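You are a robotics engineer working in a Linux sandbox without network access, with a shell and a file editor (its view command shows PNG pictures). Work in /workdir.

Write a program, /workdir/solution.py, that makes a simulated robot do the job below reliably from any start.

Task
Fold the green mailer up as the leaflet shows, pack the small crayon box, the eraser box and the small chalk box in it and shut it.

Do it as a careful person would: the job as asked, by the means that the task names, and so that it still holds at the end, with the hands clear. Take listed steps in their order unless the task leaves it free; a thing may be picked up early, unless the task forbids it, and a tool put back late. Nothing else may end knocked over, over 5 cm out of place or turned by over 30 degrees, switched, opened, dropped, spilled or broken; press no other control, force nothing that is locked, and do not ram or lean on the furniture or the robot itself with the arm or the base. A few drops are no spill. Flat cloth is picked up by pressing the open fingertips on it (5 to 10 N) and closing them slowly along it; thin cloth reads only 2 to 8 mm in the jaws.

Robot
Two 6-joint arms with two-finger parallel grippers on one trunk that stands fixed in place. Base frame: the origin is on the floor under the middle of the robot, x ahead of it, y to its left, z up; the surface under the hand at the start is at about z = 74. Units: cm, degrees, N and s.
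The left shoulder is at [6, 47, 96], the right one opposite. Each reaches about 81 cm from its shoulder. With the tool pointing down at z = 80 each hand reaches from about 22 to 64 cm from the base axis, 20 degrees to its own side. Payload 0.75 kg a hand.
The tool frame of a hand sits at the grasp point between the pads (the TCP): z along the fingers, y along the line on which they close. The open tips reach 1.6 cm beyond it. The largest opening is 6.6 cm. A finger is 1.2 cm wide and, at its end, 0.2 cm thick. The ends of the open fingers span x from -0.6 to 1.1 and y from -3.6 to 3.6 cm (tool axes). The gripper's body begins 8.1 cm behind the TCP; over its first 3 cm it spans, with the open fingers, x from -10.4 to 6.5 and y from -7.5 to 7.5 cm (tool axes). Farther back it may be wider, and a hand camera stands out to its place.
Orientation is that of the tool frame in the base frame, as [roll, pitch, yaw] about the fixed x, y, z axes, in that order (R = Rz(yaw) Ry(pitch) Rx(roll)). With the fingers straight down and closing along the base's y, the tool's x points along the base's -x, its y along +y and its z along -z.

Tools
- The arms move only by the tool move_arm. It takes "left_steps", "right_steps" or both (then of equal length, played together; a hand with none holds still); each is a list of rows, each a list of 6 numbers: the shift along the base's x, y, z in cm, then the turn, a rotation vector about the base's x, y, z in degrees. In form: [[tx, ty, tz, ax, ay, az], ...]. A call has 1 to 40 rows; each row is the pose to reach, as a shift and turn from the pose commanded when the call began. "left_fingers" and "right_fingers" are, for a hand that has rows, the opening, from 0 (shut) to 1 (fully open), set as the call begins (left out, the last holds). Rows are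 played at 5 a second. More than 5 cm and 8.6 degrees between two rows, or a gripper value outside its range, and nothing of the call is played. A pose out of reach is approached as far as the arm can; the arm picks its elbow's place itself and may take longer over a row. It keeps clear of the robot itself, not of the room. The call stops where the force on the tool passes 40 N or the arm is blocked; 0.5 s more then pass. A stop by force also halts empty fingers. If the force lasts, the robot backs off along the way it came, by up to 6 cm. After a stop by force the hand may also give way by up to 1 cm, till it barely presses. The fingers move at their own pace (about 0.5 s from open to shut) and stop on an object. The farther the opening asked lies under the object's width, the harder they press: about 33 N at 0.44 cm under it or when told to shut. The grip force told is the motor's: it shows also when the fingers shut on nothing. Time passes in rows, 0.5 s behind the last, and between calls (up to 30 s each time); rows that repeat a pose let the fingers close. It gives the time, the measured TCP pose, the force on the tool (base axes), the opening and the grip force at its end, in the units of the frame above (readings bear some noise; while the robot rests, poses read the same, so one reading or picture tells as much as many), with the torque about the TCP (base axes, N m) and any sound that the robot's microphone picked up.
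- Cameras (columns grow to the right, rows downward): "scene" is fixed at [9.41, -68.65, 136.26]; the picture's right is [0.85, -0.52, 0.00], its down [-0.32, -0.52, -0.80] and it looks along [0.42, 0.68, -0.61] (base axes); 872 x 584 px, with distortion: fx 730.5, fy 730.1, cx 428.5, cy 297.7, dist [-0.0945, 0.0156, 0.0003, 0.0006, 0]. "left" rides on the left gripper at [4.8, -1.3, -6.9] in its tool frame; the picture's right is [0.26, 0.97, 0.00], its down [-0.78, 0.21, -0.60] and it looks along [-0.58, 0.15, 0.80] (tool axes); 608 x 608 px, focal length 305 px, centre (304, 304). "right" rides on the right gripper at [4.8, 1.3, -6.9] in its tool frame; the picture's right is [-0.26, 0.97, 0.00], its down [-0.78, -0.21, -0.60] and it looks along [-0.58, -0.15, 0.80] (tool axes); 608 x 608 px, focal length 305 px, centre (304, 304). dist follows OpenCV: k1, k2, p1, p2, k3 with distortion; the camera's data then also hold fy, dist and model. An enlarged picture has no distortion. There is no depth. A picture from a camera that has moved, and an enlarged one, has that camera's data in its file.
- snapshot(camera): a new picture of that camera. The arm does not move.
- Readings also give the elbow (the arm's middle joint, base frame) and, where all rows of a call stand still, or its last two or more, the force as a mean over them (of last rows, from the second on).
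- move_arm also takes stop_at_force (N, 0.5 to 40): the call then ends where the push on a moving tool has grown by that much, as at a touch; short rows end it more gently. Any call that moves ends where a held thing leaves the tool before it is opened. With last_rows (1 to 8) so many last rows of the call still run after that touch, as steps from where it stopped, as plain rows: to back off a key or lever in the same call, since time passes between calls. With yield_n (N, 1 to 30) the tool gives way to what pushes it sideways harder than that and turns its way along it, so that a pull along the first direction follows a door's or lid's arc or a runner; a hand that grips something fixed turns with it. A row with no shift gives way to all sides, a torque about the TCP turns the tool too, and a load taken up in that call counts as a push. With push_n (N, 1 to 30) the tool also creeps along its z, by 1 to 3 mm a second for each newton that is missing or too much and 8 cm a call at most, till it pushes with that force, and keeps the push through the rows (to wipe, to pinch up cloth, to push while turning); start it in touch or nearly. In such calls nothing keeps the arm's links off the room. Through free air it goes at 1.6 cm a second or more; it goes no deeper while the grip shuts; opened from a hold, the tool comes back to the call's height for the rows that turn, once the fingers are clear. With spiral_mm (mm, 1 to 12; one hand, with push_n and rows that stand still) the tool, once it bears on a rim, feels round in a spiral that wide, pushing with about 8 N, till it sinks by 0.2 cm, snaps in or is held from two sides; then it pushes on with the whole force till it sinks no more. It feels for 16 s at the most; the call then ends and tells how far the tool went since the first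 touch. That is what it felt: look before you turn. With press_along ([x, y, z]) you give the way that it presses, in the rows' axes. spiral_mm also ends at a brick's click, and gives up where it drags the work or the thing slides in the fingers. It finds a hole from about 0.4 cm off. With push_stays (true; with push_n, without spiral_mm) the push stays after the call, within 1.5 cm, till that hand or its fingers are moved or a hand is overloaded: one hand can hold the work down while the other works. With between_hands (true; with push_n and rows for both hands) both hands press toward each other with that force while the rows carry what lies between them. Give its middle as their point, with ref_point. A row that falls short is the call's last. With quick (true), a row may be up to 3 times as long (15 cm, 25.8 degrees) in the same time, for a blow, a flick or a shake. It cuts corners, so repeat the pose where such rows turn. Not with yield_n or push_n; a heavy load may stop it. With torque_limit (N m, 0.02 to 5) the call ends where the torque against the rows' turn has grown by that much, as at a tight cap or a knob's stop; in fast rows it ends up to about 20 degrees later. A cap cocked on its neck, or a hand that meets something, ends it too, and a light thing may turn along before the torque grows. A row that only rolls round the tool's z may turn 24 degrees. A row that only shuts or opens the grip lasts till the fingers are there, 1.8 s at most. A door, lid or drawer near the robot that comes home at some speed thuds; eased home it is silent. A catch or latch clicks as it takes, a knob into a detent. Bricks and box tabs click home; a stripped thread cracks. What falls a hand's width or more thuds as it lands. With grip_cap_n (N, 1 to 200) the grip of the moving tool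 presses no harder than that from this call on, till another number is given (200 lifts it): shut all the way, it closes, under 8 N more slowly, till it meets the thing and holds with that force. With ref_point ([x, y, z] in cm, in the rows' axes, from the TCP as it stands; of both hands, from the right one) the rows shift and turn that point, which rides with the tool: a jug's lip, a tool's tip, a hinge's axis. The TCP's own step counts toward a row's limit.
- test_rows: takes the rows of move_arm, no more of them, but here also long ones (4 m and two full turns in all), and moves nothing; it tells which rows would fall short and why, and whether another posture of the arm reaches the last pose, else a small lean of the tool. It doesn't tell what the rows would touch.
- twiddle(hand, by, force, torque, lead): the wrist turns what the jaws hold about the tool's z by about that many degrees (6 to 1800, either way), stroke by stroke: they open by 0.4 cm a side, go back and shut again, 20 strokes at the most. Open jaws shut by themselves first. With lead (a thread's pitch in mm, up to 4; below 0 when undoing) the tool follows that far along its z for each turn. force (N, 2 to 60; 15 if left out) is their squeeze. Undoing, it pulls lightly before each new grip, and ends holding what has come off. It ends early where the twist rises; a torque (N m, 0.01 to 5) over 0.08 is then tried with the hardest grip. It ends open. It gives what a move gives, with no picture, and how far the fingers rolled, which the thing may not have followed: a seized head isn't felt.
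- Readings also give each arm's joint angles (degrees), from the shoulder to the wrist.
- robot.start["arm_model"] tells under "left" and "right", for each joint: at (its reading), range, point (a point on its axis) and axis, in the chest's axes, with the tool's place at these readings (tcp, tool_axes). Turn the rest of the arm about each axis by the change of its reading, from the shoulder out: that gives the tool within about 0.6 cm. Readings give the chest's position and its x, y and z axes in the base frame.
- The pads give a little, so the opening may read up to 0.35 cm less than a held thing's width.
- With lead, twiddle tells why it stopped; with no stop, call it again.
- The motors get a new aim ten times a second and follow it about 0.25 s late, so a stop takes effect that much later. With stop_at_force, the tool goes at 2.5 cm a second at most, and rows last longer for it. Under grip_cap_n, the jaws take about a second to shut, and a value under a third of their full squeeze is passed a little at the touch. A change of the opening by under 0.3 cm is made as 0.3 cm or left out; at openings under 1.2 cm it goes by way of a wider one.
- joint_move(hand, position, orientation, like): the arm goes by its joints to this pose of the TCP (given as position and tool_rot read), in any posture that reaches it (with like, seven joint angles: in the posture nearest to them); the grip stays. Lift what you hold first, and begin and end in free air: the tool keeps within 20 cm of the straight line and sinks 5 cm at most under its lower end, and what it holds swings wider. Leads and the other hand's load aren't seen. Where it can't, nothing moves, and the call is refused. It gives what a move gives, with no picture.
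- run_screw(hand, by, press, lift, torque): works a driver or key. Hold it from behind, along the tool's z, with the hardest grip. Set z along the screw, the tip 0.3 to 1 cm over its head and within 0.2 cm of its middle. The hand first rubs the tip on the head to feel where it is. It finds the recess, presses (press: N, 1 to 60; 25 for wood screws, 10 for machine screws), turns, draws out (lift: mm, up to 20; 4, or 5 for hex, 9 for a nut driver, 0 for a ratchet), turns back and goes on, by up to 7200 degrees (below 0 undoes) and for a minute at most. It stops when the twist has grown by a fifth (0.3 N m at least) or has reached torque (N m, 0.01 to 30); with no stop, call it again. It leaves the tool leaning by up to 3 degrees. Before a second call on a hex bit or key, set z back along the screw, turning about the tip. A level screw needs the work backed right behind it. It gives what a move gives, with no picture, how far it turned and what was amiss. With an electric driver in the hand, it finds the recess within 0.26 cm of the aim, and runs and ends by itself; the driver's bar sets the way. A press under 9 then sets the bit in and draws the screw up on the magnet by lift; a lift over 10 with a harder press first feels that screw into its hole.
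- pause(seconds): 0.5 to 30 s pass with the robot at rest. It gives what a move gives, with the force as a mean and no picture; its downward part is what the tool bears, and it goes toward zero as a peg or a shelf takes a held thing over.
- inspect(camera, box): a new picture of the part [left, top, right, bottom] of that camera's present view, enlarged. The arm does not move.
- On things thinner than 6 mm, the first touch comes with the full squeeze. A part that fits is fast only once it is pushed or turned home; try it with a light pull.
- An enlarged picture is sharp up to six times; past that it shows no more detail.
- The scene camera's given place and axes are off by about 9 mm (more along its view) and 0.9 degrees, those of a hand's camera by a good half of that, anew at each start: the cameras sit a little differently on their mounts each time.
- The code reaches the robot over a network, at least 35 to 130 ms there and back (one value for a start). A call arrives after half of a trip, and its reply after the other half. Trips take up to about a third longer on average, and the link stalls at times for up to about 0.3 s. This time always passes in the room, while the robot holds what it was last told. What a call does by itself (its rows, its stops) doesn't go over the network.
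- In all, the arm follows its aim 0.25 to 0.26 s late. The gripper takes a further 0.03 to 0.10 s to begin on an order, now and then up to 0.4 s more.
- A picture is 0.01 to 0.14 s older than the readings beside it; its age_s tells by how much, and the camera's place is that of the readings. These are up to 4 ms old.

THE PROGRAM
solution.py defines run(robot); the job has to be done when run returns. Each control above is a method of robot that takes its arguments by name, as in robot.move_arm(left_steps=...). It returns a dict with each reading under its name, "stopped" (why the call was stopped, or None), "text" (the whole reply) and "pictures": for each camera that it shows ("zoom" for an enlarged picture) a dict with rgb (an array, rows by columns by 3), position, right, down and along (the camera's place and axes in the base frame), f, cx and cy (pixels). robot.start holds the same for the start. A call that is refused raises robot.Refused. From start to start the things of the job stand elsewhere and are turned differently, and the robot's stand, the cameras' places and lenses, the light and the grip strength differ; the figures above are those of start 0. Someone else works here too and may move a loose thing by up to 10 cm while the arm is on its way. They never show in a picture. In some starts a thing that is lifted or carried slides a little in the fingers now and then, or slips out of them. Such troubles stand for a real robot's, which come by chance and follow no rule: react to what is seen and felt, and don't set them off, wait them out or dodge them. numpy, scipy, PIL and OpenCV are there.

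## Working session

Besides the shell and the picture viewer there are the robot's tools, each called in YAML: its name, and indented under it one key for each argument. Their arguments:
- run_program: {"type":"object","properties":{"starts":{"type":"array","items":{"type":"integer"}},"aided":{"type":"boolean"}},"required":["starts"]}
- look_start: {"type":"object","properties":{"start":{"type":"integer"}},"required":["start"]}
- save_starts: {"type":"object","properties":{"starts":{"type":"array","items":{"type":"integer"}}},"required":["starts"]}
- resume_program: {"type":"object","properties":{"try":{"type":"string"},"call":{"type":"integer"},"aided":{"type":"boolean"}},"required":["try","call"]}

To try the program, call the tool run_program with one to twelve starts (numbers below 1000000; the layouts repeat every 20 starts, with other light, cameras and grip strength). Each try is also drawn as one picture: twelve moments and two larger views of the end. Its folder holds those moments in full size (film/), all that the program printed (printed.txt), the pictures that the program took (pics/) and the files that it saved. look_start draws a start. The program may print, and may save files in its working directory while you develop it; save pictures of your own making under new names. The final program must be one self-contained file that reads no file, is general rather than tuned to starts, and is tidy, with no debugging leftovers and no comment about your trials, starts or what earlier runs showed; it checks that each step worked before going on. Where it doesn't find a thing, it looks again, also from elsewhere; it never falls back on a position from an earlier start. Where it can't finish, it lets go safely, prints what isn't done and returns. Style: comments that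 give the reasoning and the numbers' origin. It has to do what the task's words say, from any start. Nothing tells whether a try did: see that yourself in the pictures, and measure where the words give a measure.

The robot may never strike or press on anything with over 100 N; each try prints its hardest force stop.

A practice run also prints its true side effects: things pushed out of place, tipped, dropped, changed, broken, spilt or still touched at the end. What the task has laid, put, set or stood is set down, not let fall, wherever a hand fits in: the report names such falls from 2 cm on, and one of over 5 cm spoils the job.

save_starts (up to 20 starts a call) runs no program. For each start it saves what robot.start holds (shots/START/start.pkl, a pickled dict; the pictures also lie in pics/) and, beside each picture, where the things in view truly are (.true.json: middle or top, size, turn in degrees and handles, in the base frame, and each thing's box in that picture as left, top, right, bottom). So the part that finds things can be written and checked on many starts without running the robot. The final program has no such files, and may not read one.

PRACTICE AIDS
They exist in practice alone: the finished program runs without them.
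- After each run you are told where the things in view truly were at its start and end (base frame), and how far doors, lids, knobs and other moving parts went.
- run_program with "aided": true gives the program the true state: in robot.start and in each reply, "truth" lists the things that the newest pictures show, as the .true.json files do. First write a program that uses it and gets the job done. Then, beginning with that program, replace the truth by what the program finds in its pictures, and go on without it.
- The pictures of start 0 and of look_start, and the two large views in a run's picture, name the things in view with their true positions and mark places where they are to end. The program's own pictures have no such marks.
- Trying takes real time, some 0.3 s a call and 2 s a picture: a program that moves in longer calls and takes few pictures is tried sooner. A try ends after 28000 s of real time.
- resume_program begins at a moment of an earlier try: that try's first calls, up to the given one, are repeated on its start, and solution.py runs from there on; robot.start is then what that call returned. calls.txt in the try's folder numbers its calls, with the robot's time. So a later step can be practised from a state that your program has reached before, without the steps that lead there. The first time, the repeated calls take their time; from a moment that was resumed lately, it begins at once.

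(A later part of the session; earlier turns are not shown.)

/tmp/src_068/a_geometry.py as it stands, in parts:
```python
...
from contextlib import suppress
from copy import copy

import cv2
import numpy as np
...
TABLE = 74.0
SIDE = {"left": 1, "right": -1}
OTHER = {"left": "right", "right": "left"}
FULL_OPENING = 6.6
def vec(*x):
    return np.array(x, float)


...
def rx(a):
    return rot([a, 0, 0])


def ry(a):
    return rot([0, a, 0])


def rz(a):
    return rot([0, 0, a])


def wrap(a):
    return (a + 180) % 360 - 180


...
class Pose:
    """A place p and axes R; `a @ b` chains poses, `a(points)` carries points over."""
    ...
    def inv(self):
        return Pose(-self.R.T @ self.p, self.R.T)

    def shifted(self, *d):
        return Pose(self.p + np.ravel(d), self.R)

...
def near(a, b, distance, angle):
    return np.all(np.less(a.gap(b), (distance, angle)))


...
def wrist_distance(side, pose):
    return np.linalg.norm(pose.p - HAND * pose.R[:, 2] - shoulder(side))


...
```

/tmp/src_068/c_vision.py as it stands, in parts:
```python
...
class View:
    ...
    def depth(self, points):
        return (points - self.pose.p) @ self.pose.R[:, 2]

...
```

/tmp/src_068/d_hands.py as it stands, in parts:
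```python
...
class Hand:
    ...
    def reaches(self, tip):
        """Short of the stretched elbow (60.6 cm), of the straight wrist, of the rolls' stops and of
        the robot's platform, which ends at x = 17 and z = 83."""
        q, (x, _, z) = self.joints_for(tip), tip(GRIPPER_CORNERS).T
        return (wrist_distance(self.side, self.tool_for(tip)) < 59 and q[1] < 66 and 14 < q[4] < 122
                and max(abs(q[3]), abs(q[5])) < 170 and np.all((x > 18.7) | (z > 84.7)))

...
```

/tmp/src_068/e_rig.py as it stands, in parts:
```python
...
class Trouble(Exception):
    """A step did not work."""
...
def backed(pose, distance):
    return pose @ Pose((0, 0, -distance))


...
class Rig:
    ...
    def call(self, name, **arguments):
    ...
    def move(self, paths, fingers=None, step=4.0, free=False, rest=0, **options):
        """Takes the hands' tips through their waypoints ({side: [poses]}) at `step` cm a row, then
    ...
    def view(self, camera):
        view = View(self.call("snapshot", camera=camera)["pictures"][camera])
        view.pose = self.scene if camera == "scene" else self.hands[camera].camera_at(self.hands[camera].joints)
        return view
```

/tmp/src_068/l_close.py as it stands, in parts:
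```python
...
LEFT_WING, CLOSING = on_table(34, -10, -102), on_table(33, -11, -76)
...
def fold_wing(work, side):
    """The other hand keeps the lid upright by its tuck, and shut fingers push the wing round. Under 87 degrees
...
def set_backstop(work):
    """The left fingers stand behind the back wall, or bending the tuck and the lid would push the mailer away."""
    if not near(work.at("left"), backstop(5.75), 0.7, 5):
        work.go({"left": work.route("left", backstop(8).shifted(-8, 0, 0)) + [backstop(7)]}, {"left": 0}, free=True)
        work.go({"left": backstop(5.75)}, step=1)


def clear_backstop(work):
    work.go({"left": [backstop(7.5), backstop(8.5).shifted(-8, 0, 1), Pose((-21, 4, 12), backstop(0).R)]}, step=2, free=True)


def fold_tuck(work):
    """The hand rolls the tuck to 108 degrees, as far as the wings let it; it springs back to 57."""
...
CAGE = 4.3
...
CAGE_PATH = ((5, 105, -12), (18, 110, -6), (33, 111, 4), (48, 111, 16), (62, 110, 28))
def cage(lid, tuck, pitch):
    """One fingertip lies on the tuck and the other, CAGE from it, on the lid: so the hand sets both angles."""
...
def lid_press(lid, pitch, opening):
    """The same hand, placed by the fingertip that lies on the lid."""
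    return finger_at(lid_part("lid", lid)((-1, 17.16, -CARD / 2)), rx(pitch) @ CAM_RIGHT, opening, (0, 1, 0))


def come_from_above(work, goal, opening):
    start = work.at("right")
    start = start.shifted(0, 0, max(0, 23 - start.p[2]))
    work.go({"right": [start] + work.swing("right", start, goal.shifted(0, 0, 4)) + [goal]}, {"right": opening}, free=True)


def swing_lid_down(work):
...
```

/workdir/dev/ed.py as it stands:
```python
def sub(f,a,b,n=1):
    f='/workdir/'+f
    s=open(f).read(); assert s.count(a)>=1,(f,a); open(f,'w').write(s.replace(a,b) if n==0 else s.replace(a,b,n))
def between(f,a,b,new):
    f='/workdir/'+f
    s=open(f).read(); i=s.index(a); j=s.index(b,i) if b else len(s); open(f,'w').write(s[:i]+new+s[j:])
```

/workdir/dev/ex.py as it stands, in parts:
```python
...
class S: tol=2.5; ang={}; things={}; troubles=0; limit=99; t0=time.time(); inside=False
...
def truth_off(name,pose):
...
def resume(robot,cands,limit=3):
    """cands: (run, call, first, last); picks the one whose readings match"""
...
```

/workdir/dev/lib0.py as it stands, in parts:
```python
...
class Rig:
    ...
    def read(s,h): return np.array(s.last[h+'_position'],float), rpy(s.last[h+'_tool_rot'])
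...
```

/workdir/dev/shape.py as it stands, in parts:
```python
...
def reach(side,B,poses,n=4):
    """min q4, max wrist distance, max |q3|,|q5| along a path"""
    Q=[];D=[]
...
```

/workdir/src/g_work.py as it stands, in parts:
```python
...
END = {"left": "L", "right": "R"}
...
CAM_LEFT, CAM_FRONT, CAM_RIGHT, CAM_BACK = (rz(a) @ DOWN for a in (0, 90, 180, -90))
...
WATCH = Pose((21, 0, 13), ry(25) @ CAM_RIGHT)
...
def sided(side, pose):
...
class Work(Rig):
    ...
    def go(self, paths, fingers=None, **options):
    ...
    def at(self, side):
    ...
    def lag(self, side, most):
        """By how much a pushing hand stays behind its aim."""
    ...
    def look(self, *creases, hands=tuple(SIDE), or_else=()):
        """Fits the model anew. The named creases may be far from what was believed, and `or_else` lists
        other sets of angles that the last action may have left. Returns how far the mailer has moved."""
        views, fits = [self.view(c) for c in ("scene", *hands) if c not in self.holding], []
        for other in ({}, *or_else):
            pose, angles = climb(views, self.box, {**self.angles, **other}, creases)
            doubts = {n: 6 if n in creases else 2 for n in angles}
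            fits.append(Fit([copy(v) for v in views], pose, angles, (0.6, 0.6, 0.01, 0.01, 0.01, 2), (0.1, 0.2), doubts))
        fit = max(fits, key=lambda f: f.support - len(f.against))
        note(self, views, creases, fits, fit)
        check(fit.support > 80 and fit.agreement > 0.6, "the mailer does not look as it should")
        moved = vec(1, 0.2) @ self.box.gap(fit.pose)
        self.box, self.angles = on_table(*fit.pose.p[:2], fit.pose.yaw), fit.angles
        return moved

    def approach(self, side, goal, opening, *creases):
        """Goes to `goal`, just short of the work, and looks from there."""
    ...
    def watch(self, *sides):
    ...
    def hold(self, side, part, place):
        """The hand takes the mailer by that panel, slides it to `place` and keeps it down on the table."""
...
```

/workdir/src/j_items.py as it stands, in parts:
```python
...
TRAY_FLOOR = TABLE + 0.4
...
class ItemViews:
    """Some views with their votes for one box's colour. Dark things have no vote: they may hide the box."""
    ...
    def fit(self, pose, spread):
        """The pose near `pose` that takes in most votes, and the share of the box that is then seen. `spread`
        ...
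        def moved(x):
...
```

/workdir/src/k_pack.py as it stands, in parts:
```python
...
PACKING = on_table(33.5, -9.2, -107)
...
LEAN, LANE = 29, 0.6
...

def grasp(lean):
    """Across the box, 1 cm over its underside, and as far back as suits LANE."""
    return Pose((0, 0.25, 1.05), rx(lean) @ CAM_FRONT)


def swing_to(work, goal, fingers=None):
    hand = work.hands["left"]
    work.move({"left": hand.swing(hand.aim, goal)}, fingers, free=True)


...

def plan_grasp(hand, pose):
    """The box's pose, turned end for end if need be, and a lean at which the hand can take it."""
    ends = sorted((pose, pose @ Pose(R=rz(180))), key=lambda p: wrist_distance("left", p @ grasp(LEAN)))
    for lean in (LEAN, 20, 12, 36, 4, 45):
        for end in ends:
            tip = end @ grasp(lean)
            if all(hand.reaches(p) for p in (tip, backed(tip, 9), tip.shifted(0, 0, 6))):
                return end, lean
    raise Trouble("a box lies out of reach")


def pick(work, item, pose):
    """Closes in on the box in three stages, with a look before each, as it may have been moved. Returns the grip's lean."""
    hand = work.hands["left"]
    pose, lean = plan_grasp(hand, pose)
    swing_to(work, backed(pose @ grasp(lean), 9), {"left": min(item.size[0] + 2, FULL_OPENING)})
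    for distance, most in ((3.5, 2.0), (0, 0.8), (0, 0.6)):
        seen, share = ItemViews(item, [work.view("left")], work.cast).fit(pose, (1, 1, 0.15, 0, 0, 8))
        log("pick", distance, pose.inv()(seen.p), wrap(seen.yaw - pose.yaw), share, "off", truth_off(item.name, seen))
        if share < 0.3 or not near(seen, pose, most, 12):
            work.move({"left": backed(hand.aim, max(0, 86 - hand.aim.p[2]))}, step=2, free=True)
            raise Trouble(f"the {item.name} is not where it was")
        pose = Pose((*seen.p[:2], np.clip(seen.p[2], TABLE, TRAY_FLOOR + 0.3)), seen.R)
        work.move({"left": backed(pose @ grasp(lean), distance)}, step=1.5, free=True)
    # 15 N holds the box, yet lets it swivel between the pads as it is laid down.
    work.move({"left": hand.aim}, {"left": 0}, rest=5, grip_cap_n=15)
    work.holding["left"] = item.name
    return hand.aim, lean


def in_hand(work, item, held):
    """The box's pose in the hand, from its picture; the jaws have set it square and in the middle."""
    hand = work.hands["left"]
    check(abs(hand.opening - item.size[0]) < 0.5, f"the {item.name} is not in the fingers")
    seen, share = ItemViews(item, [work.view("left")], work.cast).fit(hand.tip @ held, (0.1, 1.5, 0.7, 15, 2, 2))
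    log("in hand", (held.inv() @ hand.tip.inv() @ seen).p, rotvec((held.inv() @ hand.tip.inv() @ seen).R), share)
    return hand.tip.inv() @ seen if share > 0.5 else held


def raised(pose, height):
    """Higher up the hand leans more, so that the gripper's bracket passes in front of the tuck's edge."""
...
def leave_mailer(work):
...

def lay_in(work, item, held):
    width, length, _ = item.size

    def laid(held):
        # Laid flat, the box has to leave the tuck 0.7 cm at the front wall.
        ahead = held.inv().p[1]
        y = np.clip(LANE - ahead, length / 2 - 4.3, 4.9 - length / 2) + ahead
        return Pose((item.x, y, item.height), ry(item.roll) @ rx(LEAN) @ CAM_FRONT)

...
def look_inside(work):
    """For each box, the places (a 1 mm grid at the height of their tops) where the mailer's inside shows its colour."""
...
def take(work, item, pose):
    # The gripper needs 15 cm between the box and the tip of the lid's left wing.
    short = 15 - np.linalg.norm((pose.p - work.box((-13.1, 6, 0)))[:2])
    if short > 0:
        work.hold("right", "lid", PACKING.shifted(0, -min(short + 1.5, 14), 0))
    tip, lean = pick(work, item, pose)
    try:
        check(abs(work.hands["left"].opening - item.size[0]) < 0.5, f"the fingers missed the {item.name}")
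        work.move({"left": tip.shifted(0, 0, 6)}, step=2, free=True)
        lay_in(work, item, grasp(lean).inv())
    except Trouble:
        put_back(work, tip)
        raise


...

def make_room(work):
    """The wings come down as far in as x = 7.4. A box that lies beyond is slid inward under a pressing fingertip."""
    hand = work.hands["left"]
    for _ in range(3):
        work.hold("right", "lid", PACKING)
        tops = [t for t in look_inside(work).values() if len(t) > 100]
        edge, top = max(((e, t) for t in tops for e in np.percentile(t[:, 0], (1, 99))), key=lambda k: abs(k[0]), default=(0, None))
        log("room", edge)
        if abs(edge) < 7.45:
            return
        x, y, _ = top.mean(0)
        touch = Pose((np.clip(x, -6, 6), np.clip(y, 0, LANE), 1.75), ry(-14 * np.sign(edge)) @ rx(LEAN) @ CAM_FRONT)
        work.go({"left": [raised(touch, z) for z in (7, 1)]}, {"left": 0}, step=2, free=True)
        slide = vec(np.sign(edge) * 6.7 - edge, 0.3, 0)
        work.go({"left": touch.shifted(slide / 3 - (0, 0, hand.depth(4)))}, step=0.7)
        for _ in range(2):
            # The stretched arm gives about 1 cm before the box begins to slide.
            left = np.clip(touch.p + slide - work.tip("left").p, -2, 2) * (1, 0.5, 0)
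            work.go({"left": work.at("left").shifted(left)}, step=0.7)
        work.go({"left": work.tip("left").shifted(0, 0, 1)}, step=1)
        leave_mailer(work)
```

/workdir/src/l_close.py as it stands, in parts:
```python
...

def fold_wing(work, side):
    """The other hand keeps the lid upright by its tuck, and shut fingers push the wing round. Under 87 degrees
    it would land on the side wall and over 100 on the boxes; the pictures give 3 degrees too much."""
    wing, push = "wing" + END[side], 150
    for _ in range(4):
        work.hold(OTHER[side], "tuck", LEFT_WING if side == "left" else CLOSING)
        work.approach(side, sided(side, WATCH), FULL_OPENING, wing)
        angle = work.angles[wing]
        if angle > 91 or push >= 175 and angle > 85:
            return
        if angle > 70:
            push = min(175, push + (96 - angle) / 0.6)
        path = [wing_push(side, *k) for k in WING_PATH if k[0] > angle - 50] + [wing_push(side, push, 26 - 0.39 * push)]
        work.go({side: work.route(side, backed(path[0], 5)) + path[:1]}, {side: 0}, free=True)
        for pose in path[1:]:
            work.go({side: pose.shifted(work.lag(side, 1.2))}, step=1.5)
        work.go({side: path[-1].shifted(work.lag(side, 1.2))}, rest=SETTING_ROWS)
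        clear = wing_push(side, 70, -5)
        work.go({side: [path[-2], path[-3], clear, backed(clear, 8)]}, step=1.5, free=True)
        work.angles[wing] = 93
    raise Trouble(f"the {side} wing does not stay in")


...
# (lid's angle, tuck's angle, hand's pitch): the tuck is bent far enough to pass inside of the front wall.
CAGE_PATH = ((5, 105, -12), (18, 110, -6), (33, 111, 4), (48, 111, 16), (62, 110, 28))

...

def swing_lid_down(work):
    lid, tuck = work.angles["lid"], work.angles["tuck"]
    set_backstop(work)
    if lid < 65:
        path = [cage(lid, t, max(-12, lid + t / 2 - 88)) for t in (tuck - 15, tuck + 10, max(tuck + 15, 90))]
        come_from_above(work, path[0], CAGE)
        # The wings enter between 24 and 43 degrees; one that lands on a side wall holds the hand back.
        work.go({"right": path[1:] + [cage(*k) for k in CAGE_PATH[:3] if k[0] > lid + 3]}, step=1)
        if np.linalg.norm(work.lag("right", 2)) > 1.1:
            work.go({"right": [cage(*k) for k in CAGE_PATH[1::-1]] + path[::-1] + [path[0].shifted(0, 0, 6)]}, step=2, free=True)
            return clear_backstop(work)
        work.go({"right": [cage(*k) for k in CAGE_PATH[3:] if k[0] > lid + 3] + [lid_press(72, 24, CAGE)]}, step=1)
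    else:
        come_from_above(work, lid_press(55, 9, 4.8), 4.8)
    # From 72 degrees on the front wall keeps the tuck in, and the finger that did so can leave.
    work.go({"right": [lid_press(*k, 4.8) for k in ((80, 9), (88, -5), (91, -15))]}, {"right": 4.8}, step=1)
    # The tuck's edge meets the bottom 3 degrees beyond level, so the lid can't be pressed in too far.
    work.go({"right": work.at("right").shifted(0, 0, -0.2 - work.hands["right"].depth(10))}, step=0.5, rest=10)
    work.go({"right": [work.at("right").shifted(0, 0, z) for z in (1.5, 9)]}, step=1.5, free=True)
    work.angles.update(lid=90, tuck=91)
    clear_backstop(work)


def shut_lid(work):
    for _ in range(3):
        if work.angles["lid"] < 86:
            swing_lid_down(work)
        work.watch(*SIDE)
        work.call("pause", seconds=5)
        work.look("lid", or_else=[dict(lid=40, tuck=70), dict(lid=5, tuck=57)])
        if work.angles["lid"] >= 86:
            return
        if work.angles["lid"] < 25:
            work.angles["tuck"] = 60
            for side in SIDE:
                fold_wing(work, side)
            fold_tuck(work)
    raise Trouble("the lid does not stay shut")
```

```bash
cd /workdir; cat > /tmp/e.py <<'E'
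from ed import *
f='src/k_pack.py'
between(f,'def grasp(lean):','def swing_to(','''def grasp(lean, roll):
    """Across the middle of the box, 1 cm over its underside. Rolled, one finger is higher, and has to stay on the box."""
    return Pose((0, 0, 0.9 if roll else 1.05), ry(roll) @ rx(lean) @ CAM_FRONT)


''')
between(f,'def plan_grasp(','def in_hand(','''def plan_grasp(hand, pose):
    """The box's pose, turned end for end if need be, and the grasp's lean and roll. A roll adds 4 cm of reach."""
    ends = sorted((pose, pose @ Pose(R=rz(180))), key=lambda p: wrist_distance("left", p @ grasp(LEAN, 0)))
    for roll, lean, end in product((0, 12, -12), (LEAN, 20, 12, 36, 4, 45), ends):
        tip = end @ grasp(lean, roll)
        if all(hand.reaches(p) for p in (tip, backed(tip, 9), tip.shifted(0, 0, 6))):
            return end, lean, roll
    raise Trouble("a box lies out of reach")


def pick(work, item, pose):
    """Closes in on the box in three stages, with a look before each, as it may have been moved.
    Returns the hand's pose, and the box's in the hand: the jaws set it square to them."""
    hand = work.hands["left"]
    pose, lean, roll = plan_grasp(hand, pose)
    swing_to(work, backed(pose @ grasp(lean, roll), 9), {"left": min(item.size[0] + (1.2 if roll else 2), FULL_OPENING)})
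    for distance, most in ((3.5, 2.0), (0, 0.8), (0, 0.6)):
        seen, share = ItemViews(item, [work.view("left")], work.cast).fit(pose, (1, 1, 0.15, 0, 0, 8))
        log("pick", distance, pose.inv()(seen.p), wrap(seen.yaw - pose.yaw), share, "off", truth_off(item.name, seen))
        if share < 0.3 or not near(seen, pose, most, 12):
            work.move({"left": backed(hand.aim, max(0, 86 - hand.aim.p[2]))}, step=2, free=True)
            raise Trouble(f"the {item.name} is not where it was")
        pose = Pose((*seen.p[:2], np.clip(seen.p[2], TABLE, TRAY_FLOOR + 0.3)), seen.R)
        work.move({"left": backed(pose @ grasp(lean, roll), distance)}, step=1.5, free=True)
    # 15 N holds the box, yet lets it swivel between the pads as it is laid down.
    work.move({"left": hand.aim}, {"left": 0}, rest=5, grip_cap_n=15)
    work.holding["left"] = item.name
    return hand.aim, grasp(lean, 0).inv()


''')
sub(f,'''        # Laid flat, the box has to leave the tuck 0.7 cm at the front wall.
        ahead = held.inv().p[1]
        y = np.clip(LANE - ahead, length / 2 - 4.3, 4.9 - length / 2) + ahead
''','''        # The tuck needs 0.3 cm at the front wall, and the hand ends up to 0.5 cm nearer to that than it aims.
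        ahead = held.inv().p[1]
        y = np.clip(LANE - ahead, length / 2 - 4.05, 5 - length / 2) + ahead
''')
sub(f,'tip, lean = pick(work, item, pose)','tip, held = pick(work, item, pose)')
sub(f,'lay_in(work, item, grasp(lean).inv())','lay_in(work, item, held)')
s=open('/workdir/'+f).read()
s=s[:s.index('def make_room(')]+'''def slide_needed(item, top):
    """The wings come down as far in as x = 7.4, and the tuck at y = -4.7. The front wall hides a box's front
    end, so that is reckoned from its back end, which the picture shows 0.15 cm too far back."""
    (left, _, _), (right, back, _) = np.percentile(top, (1, 99), axis=0)
    return vec(6.7 - right if right > 7.45 else -6.7 - left if left < -7.45 else 0,
               min(5.3 - back, 1.5) if back - item.size[1] < -4.45 else 0, 0)


def make_room(work):
    """A box that lies in the way of a wing or of the tuck is slid aside under a pressing fingertip."""
    hand = work.hands["left"]
    for _ in range(3):
        work.hold("right", "lid", PACKING)
        tops = {item: t[np.abs(t - np.median(t, 0))[:, 0] < item.size[0]] for item, t in look_inside(work).items() if len(t) > 300}
        slide, top = max(((slide_needed(*k), k[1]) for k in tops.items()), key=lambda k: k[0] @ k[0], default=(vec(0), None))
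        log("room", slide, [np.percentile(t, (1, 99), axis=0)[:, :2].T.ravel()[[0, 1, 3]] for t in tops.values()])
        if not slide.any():
            return
        x = np.clip(top[:, 0].mean(), -6, 6)
        touch = Pose((x, LANE - 0.3 - slide[1] / 2, 1.75), ry(-2.6 * x) @ rx(LEAN) @ CAM_FRONT)
        work.go({"left": [raised(touch, z) for z in (7, 1)]}, {"left": 0}, step=2, free=True)
        work.go({"left": touch.shifted(slide / 3 - (0, 0, hand.depth(4)))}, step=0.7)
        for _ in range(2):
            # The stretched arm gives about 1 cm before the box begins to slide.
            left = np.clip(touch.p + slide - work.tip("left").p, -2, 2) * (1, 1, 0)
            work.go({"left": work.at("left").shifted(left)}, step=0.7)
        work.go({"left": work.tip("left").shifted(0, 0, 1)}, step=1)
        leave_mailer(work)
'''
open('/workdir/'+f,'w').write(s)
sub('src/a_geometry.py','from copy import copy\n','from copy import copy\nfrom itertools import product\n')
sub('src/g_work.py','fit.agreement > 0.6','fit.agreement > 0.5')

f='src/l_close.py'
between(f,'def fold_wing(','        path = [wing_push','''def fold_wing(work, side):
    """The other hand keeps the lid upright by its tuck, and shut fingers push the wing round. Under 87 degrees
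    it would land on the side wall and over 100 on the boxes. It keeps 0.6 of its fold, and the stretched left
    arm falls 17 degrees short; the pictures give the angle to about 3 degrees, mostly too small."""
    wing, push = "wing" + END[side], 165 if side == "left" else 148
    for _ in range(4):
        work.hold(OTHER[side], "tuck", LEFT_WING if side == "left" else CLOSING)
        work.approach(side, sided(side, WATCH), FULL_OPENING, wing)
        angle = work.angles[wing]
        if angle > 87 or push >= 175 and angle > 84:
            return
        if angle > 70:
            push = min(175, push + 93 - angle)
''')
between(f,'def swing_lid_down(','    raise Trouble("the lid does not stay shut")','''def swing_lid_down(work):
    """Returns whether the finger felt the lid go all the way down."""
    lid, tuck = work.angles["lid"], work.angles["tuck"]
    set_backstop(work)
    if lid < 65:
        path = [cage(lid, t, max(-12, lid + t / 2 - 88)) for t in (tuck - 15, tuck + 10, max(tuck + 15, 90))]
        path += [cage(*k) for k in CAGE_PATH if k[0] > lid + 3]
        come_from_above(work, path[0], CAGE)
        work.go({"right": path[1:3]}, step=1)
        for k in range(3, len(path)):
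            work.go({"right": path[k]}, step=1)
            # The creases hold the hand back by up to 1.2 cm; a wing that has landed on a side wall by more.
            if np.linalg.norm(work.lag("right", 3)) > 1.8:
                work.go({"right": path[k - 1::-1] + [path[0].shifted(0, 0, 6)]}, step=2, free=True)
                clear_backstop(work)
                return False
        work.go({"right": lid_press(72, 24, CAGE)}, step=1)
    else:
        come_from_above(work, lid_press(55, 9, 4.8), 4.8)
    # From 72 degrees on the front wall keeps the tuck in, and the finger that did so can leave.
    path = [lid_press(*k, 4.8) for k in ((80, 9), (88, -5), (91, -15))]
    work.go({"right": path}, {"right": 4.8}, step=1)
    # The tuck's edge meets the bottom 3 degrees beyond level, so the lid can't be pressed in too far.
    # A tuck or wing that stands on a box keeps the finger 0.8 cm higher.
    work.go({"right": path[-1].shifted(0, 0, -0.2 - work.hands["right"].depth(10))}, step=0.5, rest=10)
    home = work.tip("right").p[2] < path[-1].p[2] + 0.3
    log("press", work.tip("right").p[2] - path[-1].p[2])
    work.go({"right": [work.at("right").shifted(0, 0, z) for z in (1.5, 9)]}, step=1.5, free=True)
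    work.angles.update(lid=90, tuck=91)
    clear_backstop(work)
    return home


def shut_lid(work):
    """The lid has to be felt to go home, and be seen to stay there: above 86 degrees the walls hide its outline."""
    for _ in range(3):
        home = swing_lid_down(work)
        work.watch(*SIDE)
        work.call("pause", seconds=5)
        work.look("lid", or_else=[dict(lid=40, tuck=70), dict(lid=5, tuck=57)])
        if home and work.angles["lid"] > 84:
            return
        if work.angles["lid"] < 25:
            work.angles["tuck"] = 60
            for side in SIDE:
                fold_wing(work, side)
            fold_tuck(work)
''')
sub(f,"CAGE_PATH = ((5, 105, -12), (18, 110, -6), (33, 111, 4), (48, 111, 16), (62, 110, 28))","CAGE_PATH = ((5, 105, -12), (18, 110, -6), (33, 111, 4), (41, 111, 10), (48, 111, 16), (55, 111, 22), (62, 110, 28))")
E
dev/py /tmp/e.py; cat dev/ed.py; cat src/h_walls.py; tail -20 src/l_close.py
```

```text
def sub(f,a,b,n=1):
    f='/workdir/'+f
    s=open(f).read(); assert s.count(a)>=1,(f,a); open(f,'w').write(s.replace(a,b) if n==0 else s.replace(a,b,n))
def between(f,a,b,new):
    f='/workdir/'+f
    s=open(f).read(); i=s.index(a); j=s.index(b,i) if b else len(s); open(f,'w').write(s[:i]+new+s[j:])
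from g_work import *

# ----------------------------------------------------------------------------------------------
# The front and the back wall
# ----------------------------------------------------------------------------------------------

# The blank is worked on here, clear of the tray and the leaflet, and turned so that the gripper's
# rail, which reaches 16 cm in front of the middle, keeps off the robot's platform.
FLAT = on_table(32.8, -20.5, -65)
TURNED = on_table(32.8, -20.5, -71)

OUTLINE = np.pad(np.vstack([p["outline"] for p in PANELS.values()]), ((0, 0), (0, 1)))

# Where a fingertip can press on the blank: outer and inner side walls, wings, bottom, lid and tuck.
SPOTS = [(s * x, y) for x, y in ((12.3, 0), (18.5, 0), (10.5, 16), (6, 0)) for s in (-1, 1)] + [(0, -2), (0, 16), (0, 23.5)]


def place_for(yaw):
    """Where the blank, so turned, lies between the platform (x 17) and the tray (y 2)."""
    outline = on_table(0, 0, yaw)(OUTLINE)
    return on_table(max(FLAT.p[0], 18 - outline[:, 0].min()), 1.1 - outline[:, 1].max(), yaw)


def drag_ways(work, side, goal):
    """For each spot that the hand reaches all the way to `goal`, its tip poses (base frame), leaning outward."""
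    ways = {}
    for spot in SPOTS:
        for lean in (45, 35, 25):
            R = rz(-90) @ sided(side, Pose(R=ry(lean) @ CAM_RIGHT)).R
            path = [Pose(work.box.toward(goal, t)((*spot, CARD / 2)), R) for t in np.linspace(0, 1, 4)]
            if all(map(work.hands[side].reaches, path)):
                ways[spot] = path
    return ways


def plan_drag(work):
    """The next stop on the way to FLAT, and the hands' paths. Two hands turn the blank best from spots about
    25 cm apart on both sides of its middle. Where the left can't join in, the right only shifts it."""
    def off_middle(*spots):
        return np.linalg.norm(np.mean(spots, 0) - (0, 3))

    turn = wrap(FLAT.yaw - work.box.yaw)
    for most in (40, 20):
        goal = FLAT if abs(turn) <= most else place_for(work.box.yaw + turn / np.ceil(abs(turn) / most))
        left, right = (drag_ways(work, side, goal) for side in ("left", "right"))
        pairs = [(a, b) for a in left for b in right if all(p.p[1] - q.p[1] > 14 for p, q in zip(left[a], right[b]))]
        if pairs:
            a, b = min(pairs, key=lambda k: abs(np.linalg.norm(np.subtract(*k)) - 25) + off_middle(*k))
            return goal, {"left": left[a], "right": right[b]}
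    goal = place_for(work.box.yaw)
    right = drag_ways(work, "right", goal)
    check(right, "the flat mailer is out of reach")
    return goal, {"right": right[min(right, key=off_middle)]}


def drag(work):
    """The pads grip the card better than the card does the table, so shut fingertips that press with 9 N steer it."""
    hands, (_, first) = work.hands, plan_drag(work)
    work.move({s: hands[s].swing(hands[s].aim, first[s][0].shifted(0, 0, 8) if s in first else park(s)) for s in SIDE},
              dict.fromkeys(SIDE, 0), free=True)
    moved = work.look()
    goal, paths = plan_drag(work)
    if moved > 4 or paths.keys() != first.keys():
        return
    work.move({s: p[0].shifted(0, 0, 0.8) for s, p in paths.items()}, free=True)
    paths = {s: [p.shifted(0, 0, -hands[s].depth(9)) for p in path] for s, path in paths.items()}
    work.move({s: p[0] for s, p in paths.items()}, step=1)
    work.move({s: p[1:] for s, p in paths.items()}, step=1.5)
    # The soft arms stay behind. That is made up for, but for the part with which they only pull at each other.
    lag = {s: np.clip(hands[s].aim.p - hands[s].tip.p, -1.5, 1.5) * (1, 1, 0) for s in SIDE}
    line = unit(hands["left"].tip.p - hands["right"].tip.p) * (len(paths) - 1)
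    strain = line * (line @ (lag["left"] - lag["right"])) / 2
    work.move({s: hands[s].aim.shifted(lag[s] - SIDE[s] * strain) for s in paths}, step=1)
    work.box = goal
    work.move({s: [hands[s].tip.shifted(0, 0, z) for z in (0, 1, 8)] for s in paths}, step=1.5, free=True)
    work.look()


def lies_ready(box):
    """The rail's corner, at (4.2, -16), has to pass the platform by more than the 1 cm that the robot itself keeps."""
    return near(box, FLAT, 2, 8) and box((4.2, -16, 0))[0] > 18.7


def lay_ready(work):
    for _ in range(9):
        if lies_ready(work.box):
            return
        drag(work)
    raise Trouble("the flat mailer did not follow the fingers")


def pinch_up(work, name, pinch, opening, guess, leans):
    """Raises a panel that lies flat or nearly so. One fingertip presses down just inside of its crease,
    the other shuts lightly on its free edge, and the hand leans about the first fingertip."""
    hand, angle = work.hands["right"], work.angles[name]

    def go(lean, width, fingers=None, **options):
        work.go({"right": pinch(lean, width).shifted(0, 0, -depth)}, fingers, **options)

    work.go({"right": pinch(leans[0], opening).shifted(0, 0, 0.7)}, {"right": opening}, free=True)
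    depth = hand.depth(14) + 0.15
    go(leans[0], opening, step=1)
    depth += np.clip(hand.depth(16) + work.lag("right", 2)[2], -0.4, 0.4)
    go(leans[0], guess, {"right": 0}, rest=5, grip_cap_n=10)
    # While the panel is still low, jaws that shut by a quarter have lost its edge. Later they shut as it tips over.
    least, lean = 0.75 * guess * (angle < 22), leans[0]
    for further in leans[1:]:
        if hand.opening >= least:
            lean = further
            go(lean, hand.opening, step=2)
    held = hand.opening >= least
    stands = held and hand.opening < 2
    if held:
        work.call("pause", seconds=5)
    lean = 5 if stands else lean / 2
    go(lean, hand.opening)
    # The press is eased first, or the opening fingers would shove the blank.
    eased = pinch(lean, hand.opening).shifted(0, 0, 0.2)
    work.go({"right": eased}, step=1)
    work.go({"right": eased}, {"right": hand.opening + (2.2 if stands else 0.8)}, rest=2, grip_cap_n=200)
    work.go({"right": eased.shifted(0, 0, 1.5)}, step=1)
    work.go({"right": pinch(5, opening).shifted(0, 0, 8)}, {"right": opening}, step=2, free=True)
    work.angles[name] = 70 if stands else angle + (20 if held else 5)
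    work.look(name, or_else=[{name: angle}])


def front_pinch(lean, opening):
    return finger_at((7, -4.85, CARD / 2), rx(2.5 - lean) @ CAM_RIGHT, opening, (0, 1, 0))


def front_fork(angle, radius=3.6):
    """Astride the front wall. The hand never leans toward the robot, or its rail would meet the platform."""
    return Pose(folded({"front": angle})["front"]((7, -5.15 - radius, 0)), rx(90 - max(angle, 90)) @ CAM_RIGHT)


def raise_front(work):
    for _ in range(8):
        angle = work.angles["front"]
        if angle > 50:
            break
        lay_ready(work)
        if work.tip("left").p[0] > -19 or work.tip("left").p[2] > 16:
            work.watch("left")
        if not near(work.at("right"), front_pinch(5, 6.6).shifted(0, 0, 8), 4, 20):
            work.approach("right", front_pinch(5, 6.6).shifted(0, 0, 8), 6.6, "front")
        pinch_up(work, "front", front_pinch, 6.6, 6.1 - angle / 20, (0, 14, 27, 40) if angle < 9 else (5, 20, 35, 50))
    check(work.angles["front"] > 40, "the front wall does not come up")
    for _ in range(3):
        if work.angles["front"] > 80:
            return work.watch("right")
        angle = work.angles["front"]
        if not near(work.at("right"), front_fork(angle).shifted(0, 0, 5), 4, 20):
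            work.approach("right", front_fork(angle).shifted(0, 0, 5), 4.5, "front")
        work.go({"right": [front_fork(angle).shifted(0, 0, z) for z in (4, 0)]}, {"right": 4.5}, step=2, free=True)
        work.shut_on_card("right", front_fork(max(angle, 85)))
        # At 147 degrees the ears' lower edges meet the side walls, and the rail nearly meets the blank.
        work.go({"right": [front_fork(a) for a in (105, 125, 147)]}, rest=SETTING_ROWS)
        work.go({"right": [front_fork(a) for a in (125, 105, 92)]})
        work.open_and_leave("right", 3.0, 5)
        work.angles["front"] = 87
        work.look("front")
    check(work.angles["front"] > 80, "the front wall does not stay up")


def ear_pinch(lean, opening):
    return finger_at((8.5, 7.6, CARD / 2), ry(2.5 - lean) @ CAM_FRONT, opening, (-1, 0, 0))


def ear_fork(back, ear, camera_below):
    """Grip on the right back ear. No single grip lets the wrist roll all the way, so there are two."""
    slant, x, radius, roll = (25, 11.2, 2.8, 1) if camera_below else (47, 11.3, 3.0, -1)
    R = attitude((-cos(slant), -sin(slant), 0), (roll * sin(slant), -roll * cos(slant), 0))
    return folded({"back": back, "earBR": ear})["earBR"] @ Pose((x, 5.15 + radius, 0), R)


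def approach_ear(work, goal, opening, *creases):
    """The right wrist can only follow the ear while the mailer lies within 6 degrees of TURNED."""
    if not near(work.box, TURNED, 2.5, 6):
        work.hold("right", "front", TURNED)
        work.let_go()
    work.approach("right", goal, opening, *creases)


def raise_back(work):
    """The back wall has no free edge, so it is raised by its right ear."""
    if work.angles["back"] < 40:
        for _ in range(6):
            if work.angles["earBR"] > 17 and near(work.box, TURNED, 3, 9):
                break
            approach_ear(work, ear_pinch(5, 5.8).shifted(0, 0, 8), 5.8, "earBR")
            if work.angles["earBR"] <= 17:
                pinch_up(work, "earBR", ear_pinch, 5.8, 5.3, (0, 16, 24, 32, 48))
        check(work.angles["earBR"] > 17, "the back ear does not come up")
        back = max(work.angles["back"], 0)
        # The fingers come at 55 degrees to keep the rail off the table; the lower one passes under the ear's edge.
        pose = ear_fork(back, 55 - back / 2, True)
        under = pose.shifted(-0.8 * folded({"back": back, "earBR": 55 - back / 2})["earBR"].R[:, 2])
        beyond = under.shifted(1.3, 0, 0.1)
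        work.go({"right": work.swing("right", work.at("right"), backed(beyond, 6))}, {"right": 3.6}, free=True)
        work.go({"right": [beyond, under]}, step=1.5, free=True)
        work.shut_on_card("right", pose)
        path = [ear_fork(a, e, True) for a, e in ((15, 45), (30, 35), (50, 20), (70, 5), (90, 0), (105, -10)) if a > back]
        work.go({"right": path}, rest=SETTING_ROWS)
        work.go({"right": [ear_fork(a, 0, True) for a in (85, 68)]})
        work.open_and_leave("right", 3.0, 6)
        work.angles.update(back=57, earBR=0)
    for _ in range(3):
        if work.angles["back"] > 72:
            return
        approach_ear(work, backed(ear_fork(max(work.angles["back"], 50), 0, False), 6), 3.5, "back", "earBR")
        check(work.angles["back"] > 40, "the back wall does not come up")
        pose = ear_fork(max(work.angles["back"], 50), work.angles["earBR"], False)
        work.go({"right": pose}, step=2, free=True)
        work.shut_on_card("right", pose)
        work.go({"right": [ear_fork(a, e, False) for a, e in ((90, 0), (120, -10), (142, -22))]}, rest=SETTING_ROWS)
        work.go({"right": [ear_fork(a, e, False) for a, e in ((120, -10), (100, 0), (88, 0))]})
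        work.open_and_leave("right", 3.0, 6)
        work.angles.update(back=82, earBR=-4)
        work.watch("right")
        work.look("back")
    check(work.angles["back"] > 72, "the back wall does not stay up")
    work.angles.update(lid=90, tuck=91)
    clear_backstop(work)
    return home


def shut_lid(work):
    """The lid has to be felt to go home, and be seen to stay there: above 86 degrees the walls hide its outline."""
    for _ in range(3):
        home = swing_lid_down(work)
        work.watch(*SIDE)
        work.call("pause", seconds=5)
        work.look("lid", or_else=[dict(lid=40, tuck=70), dict(lid=5, tuck=57)])
        if home and work.angles["lid"] > 84:
            return
        if work.angles["lid"] < 25:
            work.angles["tuck"] = 60
            for side in SIDE:
                fold_wing(work, side)
            fold_tuck(work)
    raise Trouble("the lid does not stay shut")
```

```bash
cd /workdir; cat > solution.py <<'E'
import sys; sys.path.insert(0,'/workdir/dev')
from ex import *
import k_pack
def run(robot):
    S.tol=2.5
    if robot.start['clock']<730 :
        _p=k_pack.product
        k_pack.product=lambda a,b,c:_p((12,-12,0),b,c)
    resume(robot,[('074_start24',418,10,14),('074_start34',342,8,14)],limit=2)
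E
grep -A1 -- '--- 418 ' runs/074_start24/texts.txt; grep -A1 -- '--- 342 ' runs/074_start34/texts.txt; ls runs/074_start24/st/418.pkl runs/074_start34/st/342.pkl; dev/py /workdir/solution.py
```

```text
--- 418 move_arm {}
clock: 783.7
--- 342 move_arm {}
clock: 671.6
runs/074_start24/st/418.pkl
runs/074_start34/st/342.pkl
```

resume_program:
  try: "074_start24"
  call: 418
  aided: true

```text
start 24: the program ran to its end; ended at 1020 s after 111 calls; force stops 0; side effects: none; picture: runs/075_start24/film.png
truly, at the start (base frame, cm): green mailer middle [37.4, -19.4, 74.1], turned -102.0 degrees; small crayon box middle [39.1, 27.0, 75.2], turned 3.0 degrees; green mailer inside top [37.8, -19.5, 74.3], turned -102.0 degrees; eraser box middle [39.1, 18.4, 75.2], turned 3.0 degrees; small chalk box middle [39.1, 10.4, 75.2], turned 3.0 degrees; supply tray middle [39.1, 18.4, 74.5], turned 0.0 degrees; green mailer front wall middle [29.6, -17.7, 74.1], turned to 0.0 degrees (shut 90.0, open 0.0); green mailer left front ear middle [32.0, -6.7, 74.1], turned to -0.0 degrees (shut 90.0, open 0.0); green mailer left inner wall middle [41.3, -1.1, 74.1], turned to -0.0 degrees (shut 90.0, open 0.0); green mailer left outer wall middle [40.0, -7.4, 74.1], turned to -0.0 degrees (shut 90.0, open 0.0); green mailer left wall top middle [40.6, -4.2, 74.1], turned to -0.0 degrees (shut 90.0, open 0.0); green mailer right front ear middle [27.4, -28.7, 74.1], turned to -0.0 degrees (shut 90.0, open 0.0); green mailer back wall middle [45.3, -21.0, 74.1], turned to -0.0 degrees (shut 90.0, open 0.0); green mailer left back ear middle [47.5, -10.0, 74.1], turned to 0.0 degrees (shut 90.0, open 0.0); green mailer right outer wall middle [34.9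, -31.4, 74.1], turned to -0.0 degrees (shut 90.0, open 0.0); green mailer right wall top middle [34.2, -34.5, 74.1], turned to -0.0 degrees (shut 90.0, open 0.0)
truly, at the end (base frame, cm): green mailer middle [33.8, -10.5, 74.1], turned -74.0 degrees; eraser box middle [35.3, -15.0, 75.1], turned 16.0 degrees; green mailer left wall top middle [31.3, -1.8, 79.9], turned to 93.8 degrees (shut 90.0, open 0.0); green mailer right wall top middle [36.4, -19.1, 79.9], turned to 93.5 degrees (shut 90.0, open 0.0); green mailer right outer wall middle [36.5, -19.4, 77.1], turned to 89.5 degrees (shut 90.0, open 0.0); green mailer left outer wall middle [31.2, -1.5, 77.1], turned to 89.5 degrees (shut 90.0, open 0.0); green mailer right inner wall middle [36.3, -18.8, 77.1], turned to 85.7 degrees (shut 90.0, open 0.0); green mailer left inner wall middle [31.4, -2.2, 77.1], turned to 85.5 degrees (shut 90.0, open 0.0); green mailer left lid wing middle [31.7, -2.7, 77.6], turned to 92.7 degrees (shut 90.0, open 0.0); green mailer left front ear middle [28.5, -2.6, 76.9], turned to 89.4 degrees (shut 90.0, open 0.0); green mailer right lid wing middle [36.2, -18.2, 77.6], turned to 93.4 degrees (shut 90.0, open 0.0); green mailer right front ear middle [33.5, -19.9, 76.9], turned to 89.4 degrees (shut 90.0, open 0.0); supply tray middle [39.1, 18.4, 74.5], turned 0.0 degrees; green mailer lid middle [33.9, -10.5, 79.7], turned to 91.5 degrees (shut 90.0, open 0.0); green mailer tuck flap middle [29.1, -11.8, 76.9], turned to 88.0 degrees (shut 90.0, open 0.0); green mailer front wall middle [28.9, -11.9, 77.0], turned to 89.3 degrees (shut 90.0, open 0.0)
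truly, parts that move: green mailer front wall turns from 90 (shut) to 0 (open) degrees: 0 at the start, 0 to 143.2 on the way, 89.3 at the end; green mailer left front ear turns from 90 (shut) to 0 (open) degrees: -0 at the start, -14.1 to 146.7 on the way, 89.4 at the end; green mailer left inner wall turns from 90 (shut) to 0 (open) degrees: -0 at the start, -0.1 to 111 on the way, 85.5 at the end; green mailer left outer wall turns from 90 (shut) to 0 (open) degrees: -0 at the start, -0 to 90.5 on the way, 89.5 at the end; green mailer left wall top turns from 90 (shut) to 0 (open) degrees: -0 at the start, -0 to 99.5 on the way, 93.8 at the end; green mailer right front ear turns from 90 (shut) to 0 (open) degrees: -0 at the start, -14.1 to 152.7 on the way, 89.4 at the end; green mailer back wall turns from 90 (shut) to 0 (open) degrees: -0 at the start, -0 to 139.3 on the way, 91.2 at the end; green mailer left back ear turns from 90 (shut) to 0 (open) degrees: 0 at the start, -1.2 to 132 on the way, 89.4 at the end
```

resume_program:
  try: "074_start34"
  call: 342
  aided: true

```text
start 34: the program ran to its end; ended at 987 s after 154 calls; force stops 0; side effects: none; picture: runs/076_start34/film.png
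truly, at the start (base frame, cm): green mailer middle [33.2, -15.7, 74.1], turned -94.0 degrees; small crayon box middle [46.6, 25.6, 75.2], turned 93.0 degrees; green mailer inside top [33.6, -15.7, 74.3], turned -94.0 degrees; eraser box middle [55.2, 25.5, 75.2], turned 93.0 degrees; small chalk box middle [63.2, 25.5, 75.2], turned 93.0 degrees; green mailer left inner wall middle [34.5, 2.9, 74.1], turned to -0.0 degrees (shut 90.0, open 0.0); green mailer front wall middle [25.2, -15.1, 74.1], turned to -0.0 degrees (shut 90.0, open 0.0); green mailer left outer wall middle [34.0, -3.5, 74.1], turned to -0.0 degrees (shut 90.0, open 0.0); green mailer back wall middle [41.2, -16.3, 74.1], turned to -0.0 degrees (shut 90.0, open 0.0); green mailer left front ear middle [26.1, -3.9, 74.1], turned to -0.0 degrees (shut 90.0, open 0.0); green mailer left back ear middle [41.9, -5.0, 74.1], turned to 0.0 degrees (shut 90.0, open 0.0); green mailer left wall top middle [34.3, -0.2, 74.1], turned to -0.0 degrees (shut 90.0, open 0.0); supply tray middle [55.2, 25.5, 74.5], turned 90.0 degrees; green mailer right outer wall middle [32.3, -27.9, 74.1], turned to -0.0 degrees (shut 90.0, open 0.0); green mailer right front ear middle [24.5, -26.4, 74.1], turned to -0.0 degrees (shut 90.0, open 0.0); green mailer right back ear middle [40.3, -27.5, 74.1], turned to 0.0 degrees (shut 90.0, open 0.0)
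truly, at the end (base frame, cm): green mailer middle [33.7, -10.5, 74.1], turned -74.0 degrees; green mailer left wall top middle [31.2, -1.8, 79.9], turned to 93.8 degrees (shut 90.0, open 0.0); green mailer right wall top middle [36.2, -19.2, 79.9], turned to 93.6 degrees (shut 90.0, open 0.0); green mailer left outer wall middle [31.2, -1.5, 77.1], turned to 89.5 degrees (shut 90.0, open 0.0); green mailer right outer wall middle [36.3, -19.5, 77.1], turned to 89.5 degrees (shut 90.0, open 0.0); green mailer left inner wall middle [31.3, -2.2, 77.1], turned to 85.5 degrees (shut 90.0, open 0.0); green mailer left lid wing middle [31.6, -2.7, 77.6], turned to 92.2 degrees (shut 90.0, open 0.0); green mailer right inner wall middle [36.1, -18.8, 77.1], turned to 85.7 degrees (shut 90.0, open 0.0); green mailer right front ear middle [33.4, -20.0, 76.9], turned to 89.4 degrees (shut 90.0, open 0.0); green mailer right lid wing middle [36.0, -18.2, 77.6], turned to 94.9 degrees (shut 90.0, open 0.0); green mailer lid middle [33.8, -10.5, 79.7], turned to 91.5 degrees (shut 90.0, open 0.0); green mailer front wall middle [28.7, -11.9, 77.0], turned to 89.2 degrees (shut 90.0, open 0.0); green mailer back wall middle [38.6, -9.1, 77.1], turned to 91.2 degrees (shut 90.0, open 0.0); day cup middle [51.0, -52.4, 75.5], turned -90.0 degrees; day cup middle [58.0, -50.3, 75.5], turned -90.0 degrees; day cup middle [51.0, -59.7, 75.5], turned -90.0 degrees
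truly, parts that move: green mailer left inner wall turns from 90 (shut) to 0 (open) degrees: -0 at the start, -0 to 110.3 on the way, 85.5 at the end; green mailer front wall turns from 90 (shut) to 0 (open) degrees: -0 at the start, -0 to 143.5 on the way, 89.2 at the end; green mailer left outer wall turns from 90 (shut) to 0 (open) degrees: -0 at the start, -0 to 90.5 on the way, 89.5 at the end; green mailer back wall turns from 90 (shut) to 0 (open) degrees: -0 at the start, -0.1 to 138.8 on the way, 91.2 at the end; green mailer left front ear turns from 90 (shut) to 0 (open) degrees: -0 at the start, -14.8 to 145.9 on the way, 89.4 at the end; green mailer left back ear turns from 90 (shut) to 0 (open) degrees: 0 at the start, -1.1 to 135.9 on the way, 89.5 at the end; green mailer left wall top turns from 90 (shut) to 0 (open) degrees: -0 at the start, -0 to 99.5 on the way, 93.8 at the end; green mailer right outer wall turns from 90 (shut) to 0 (open) degrees: -0 at the start, -0.1 to 90.5 on the way, 89.5 at the end
```

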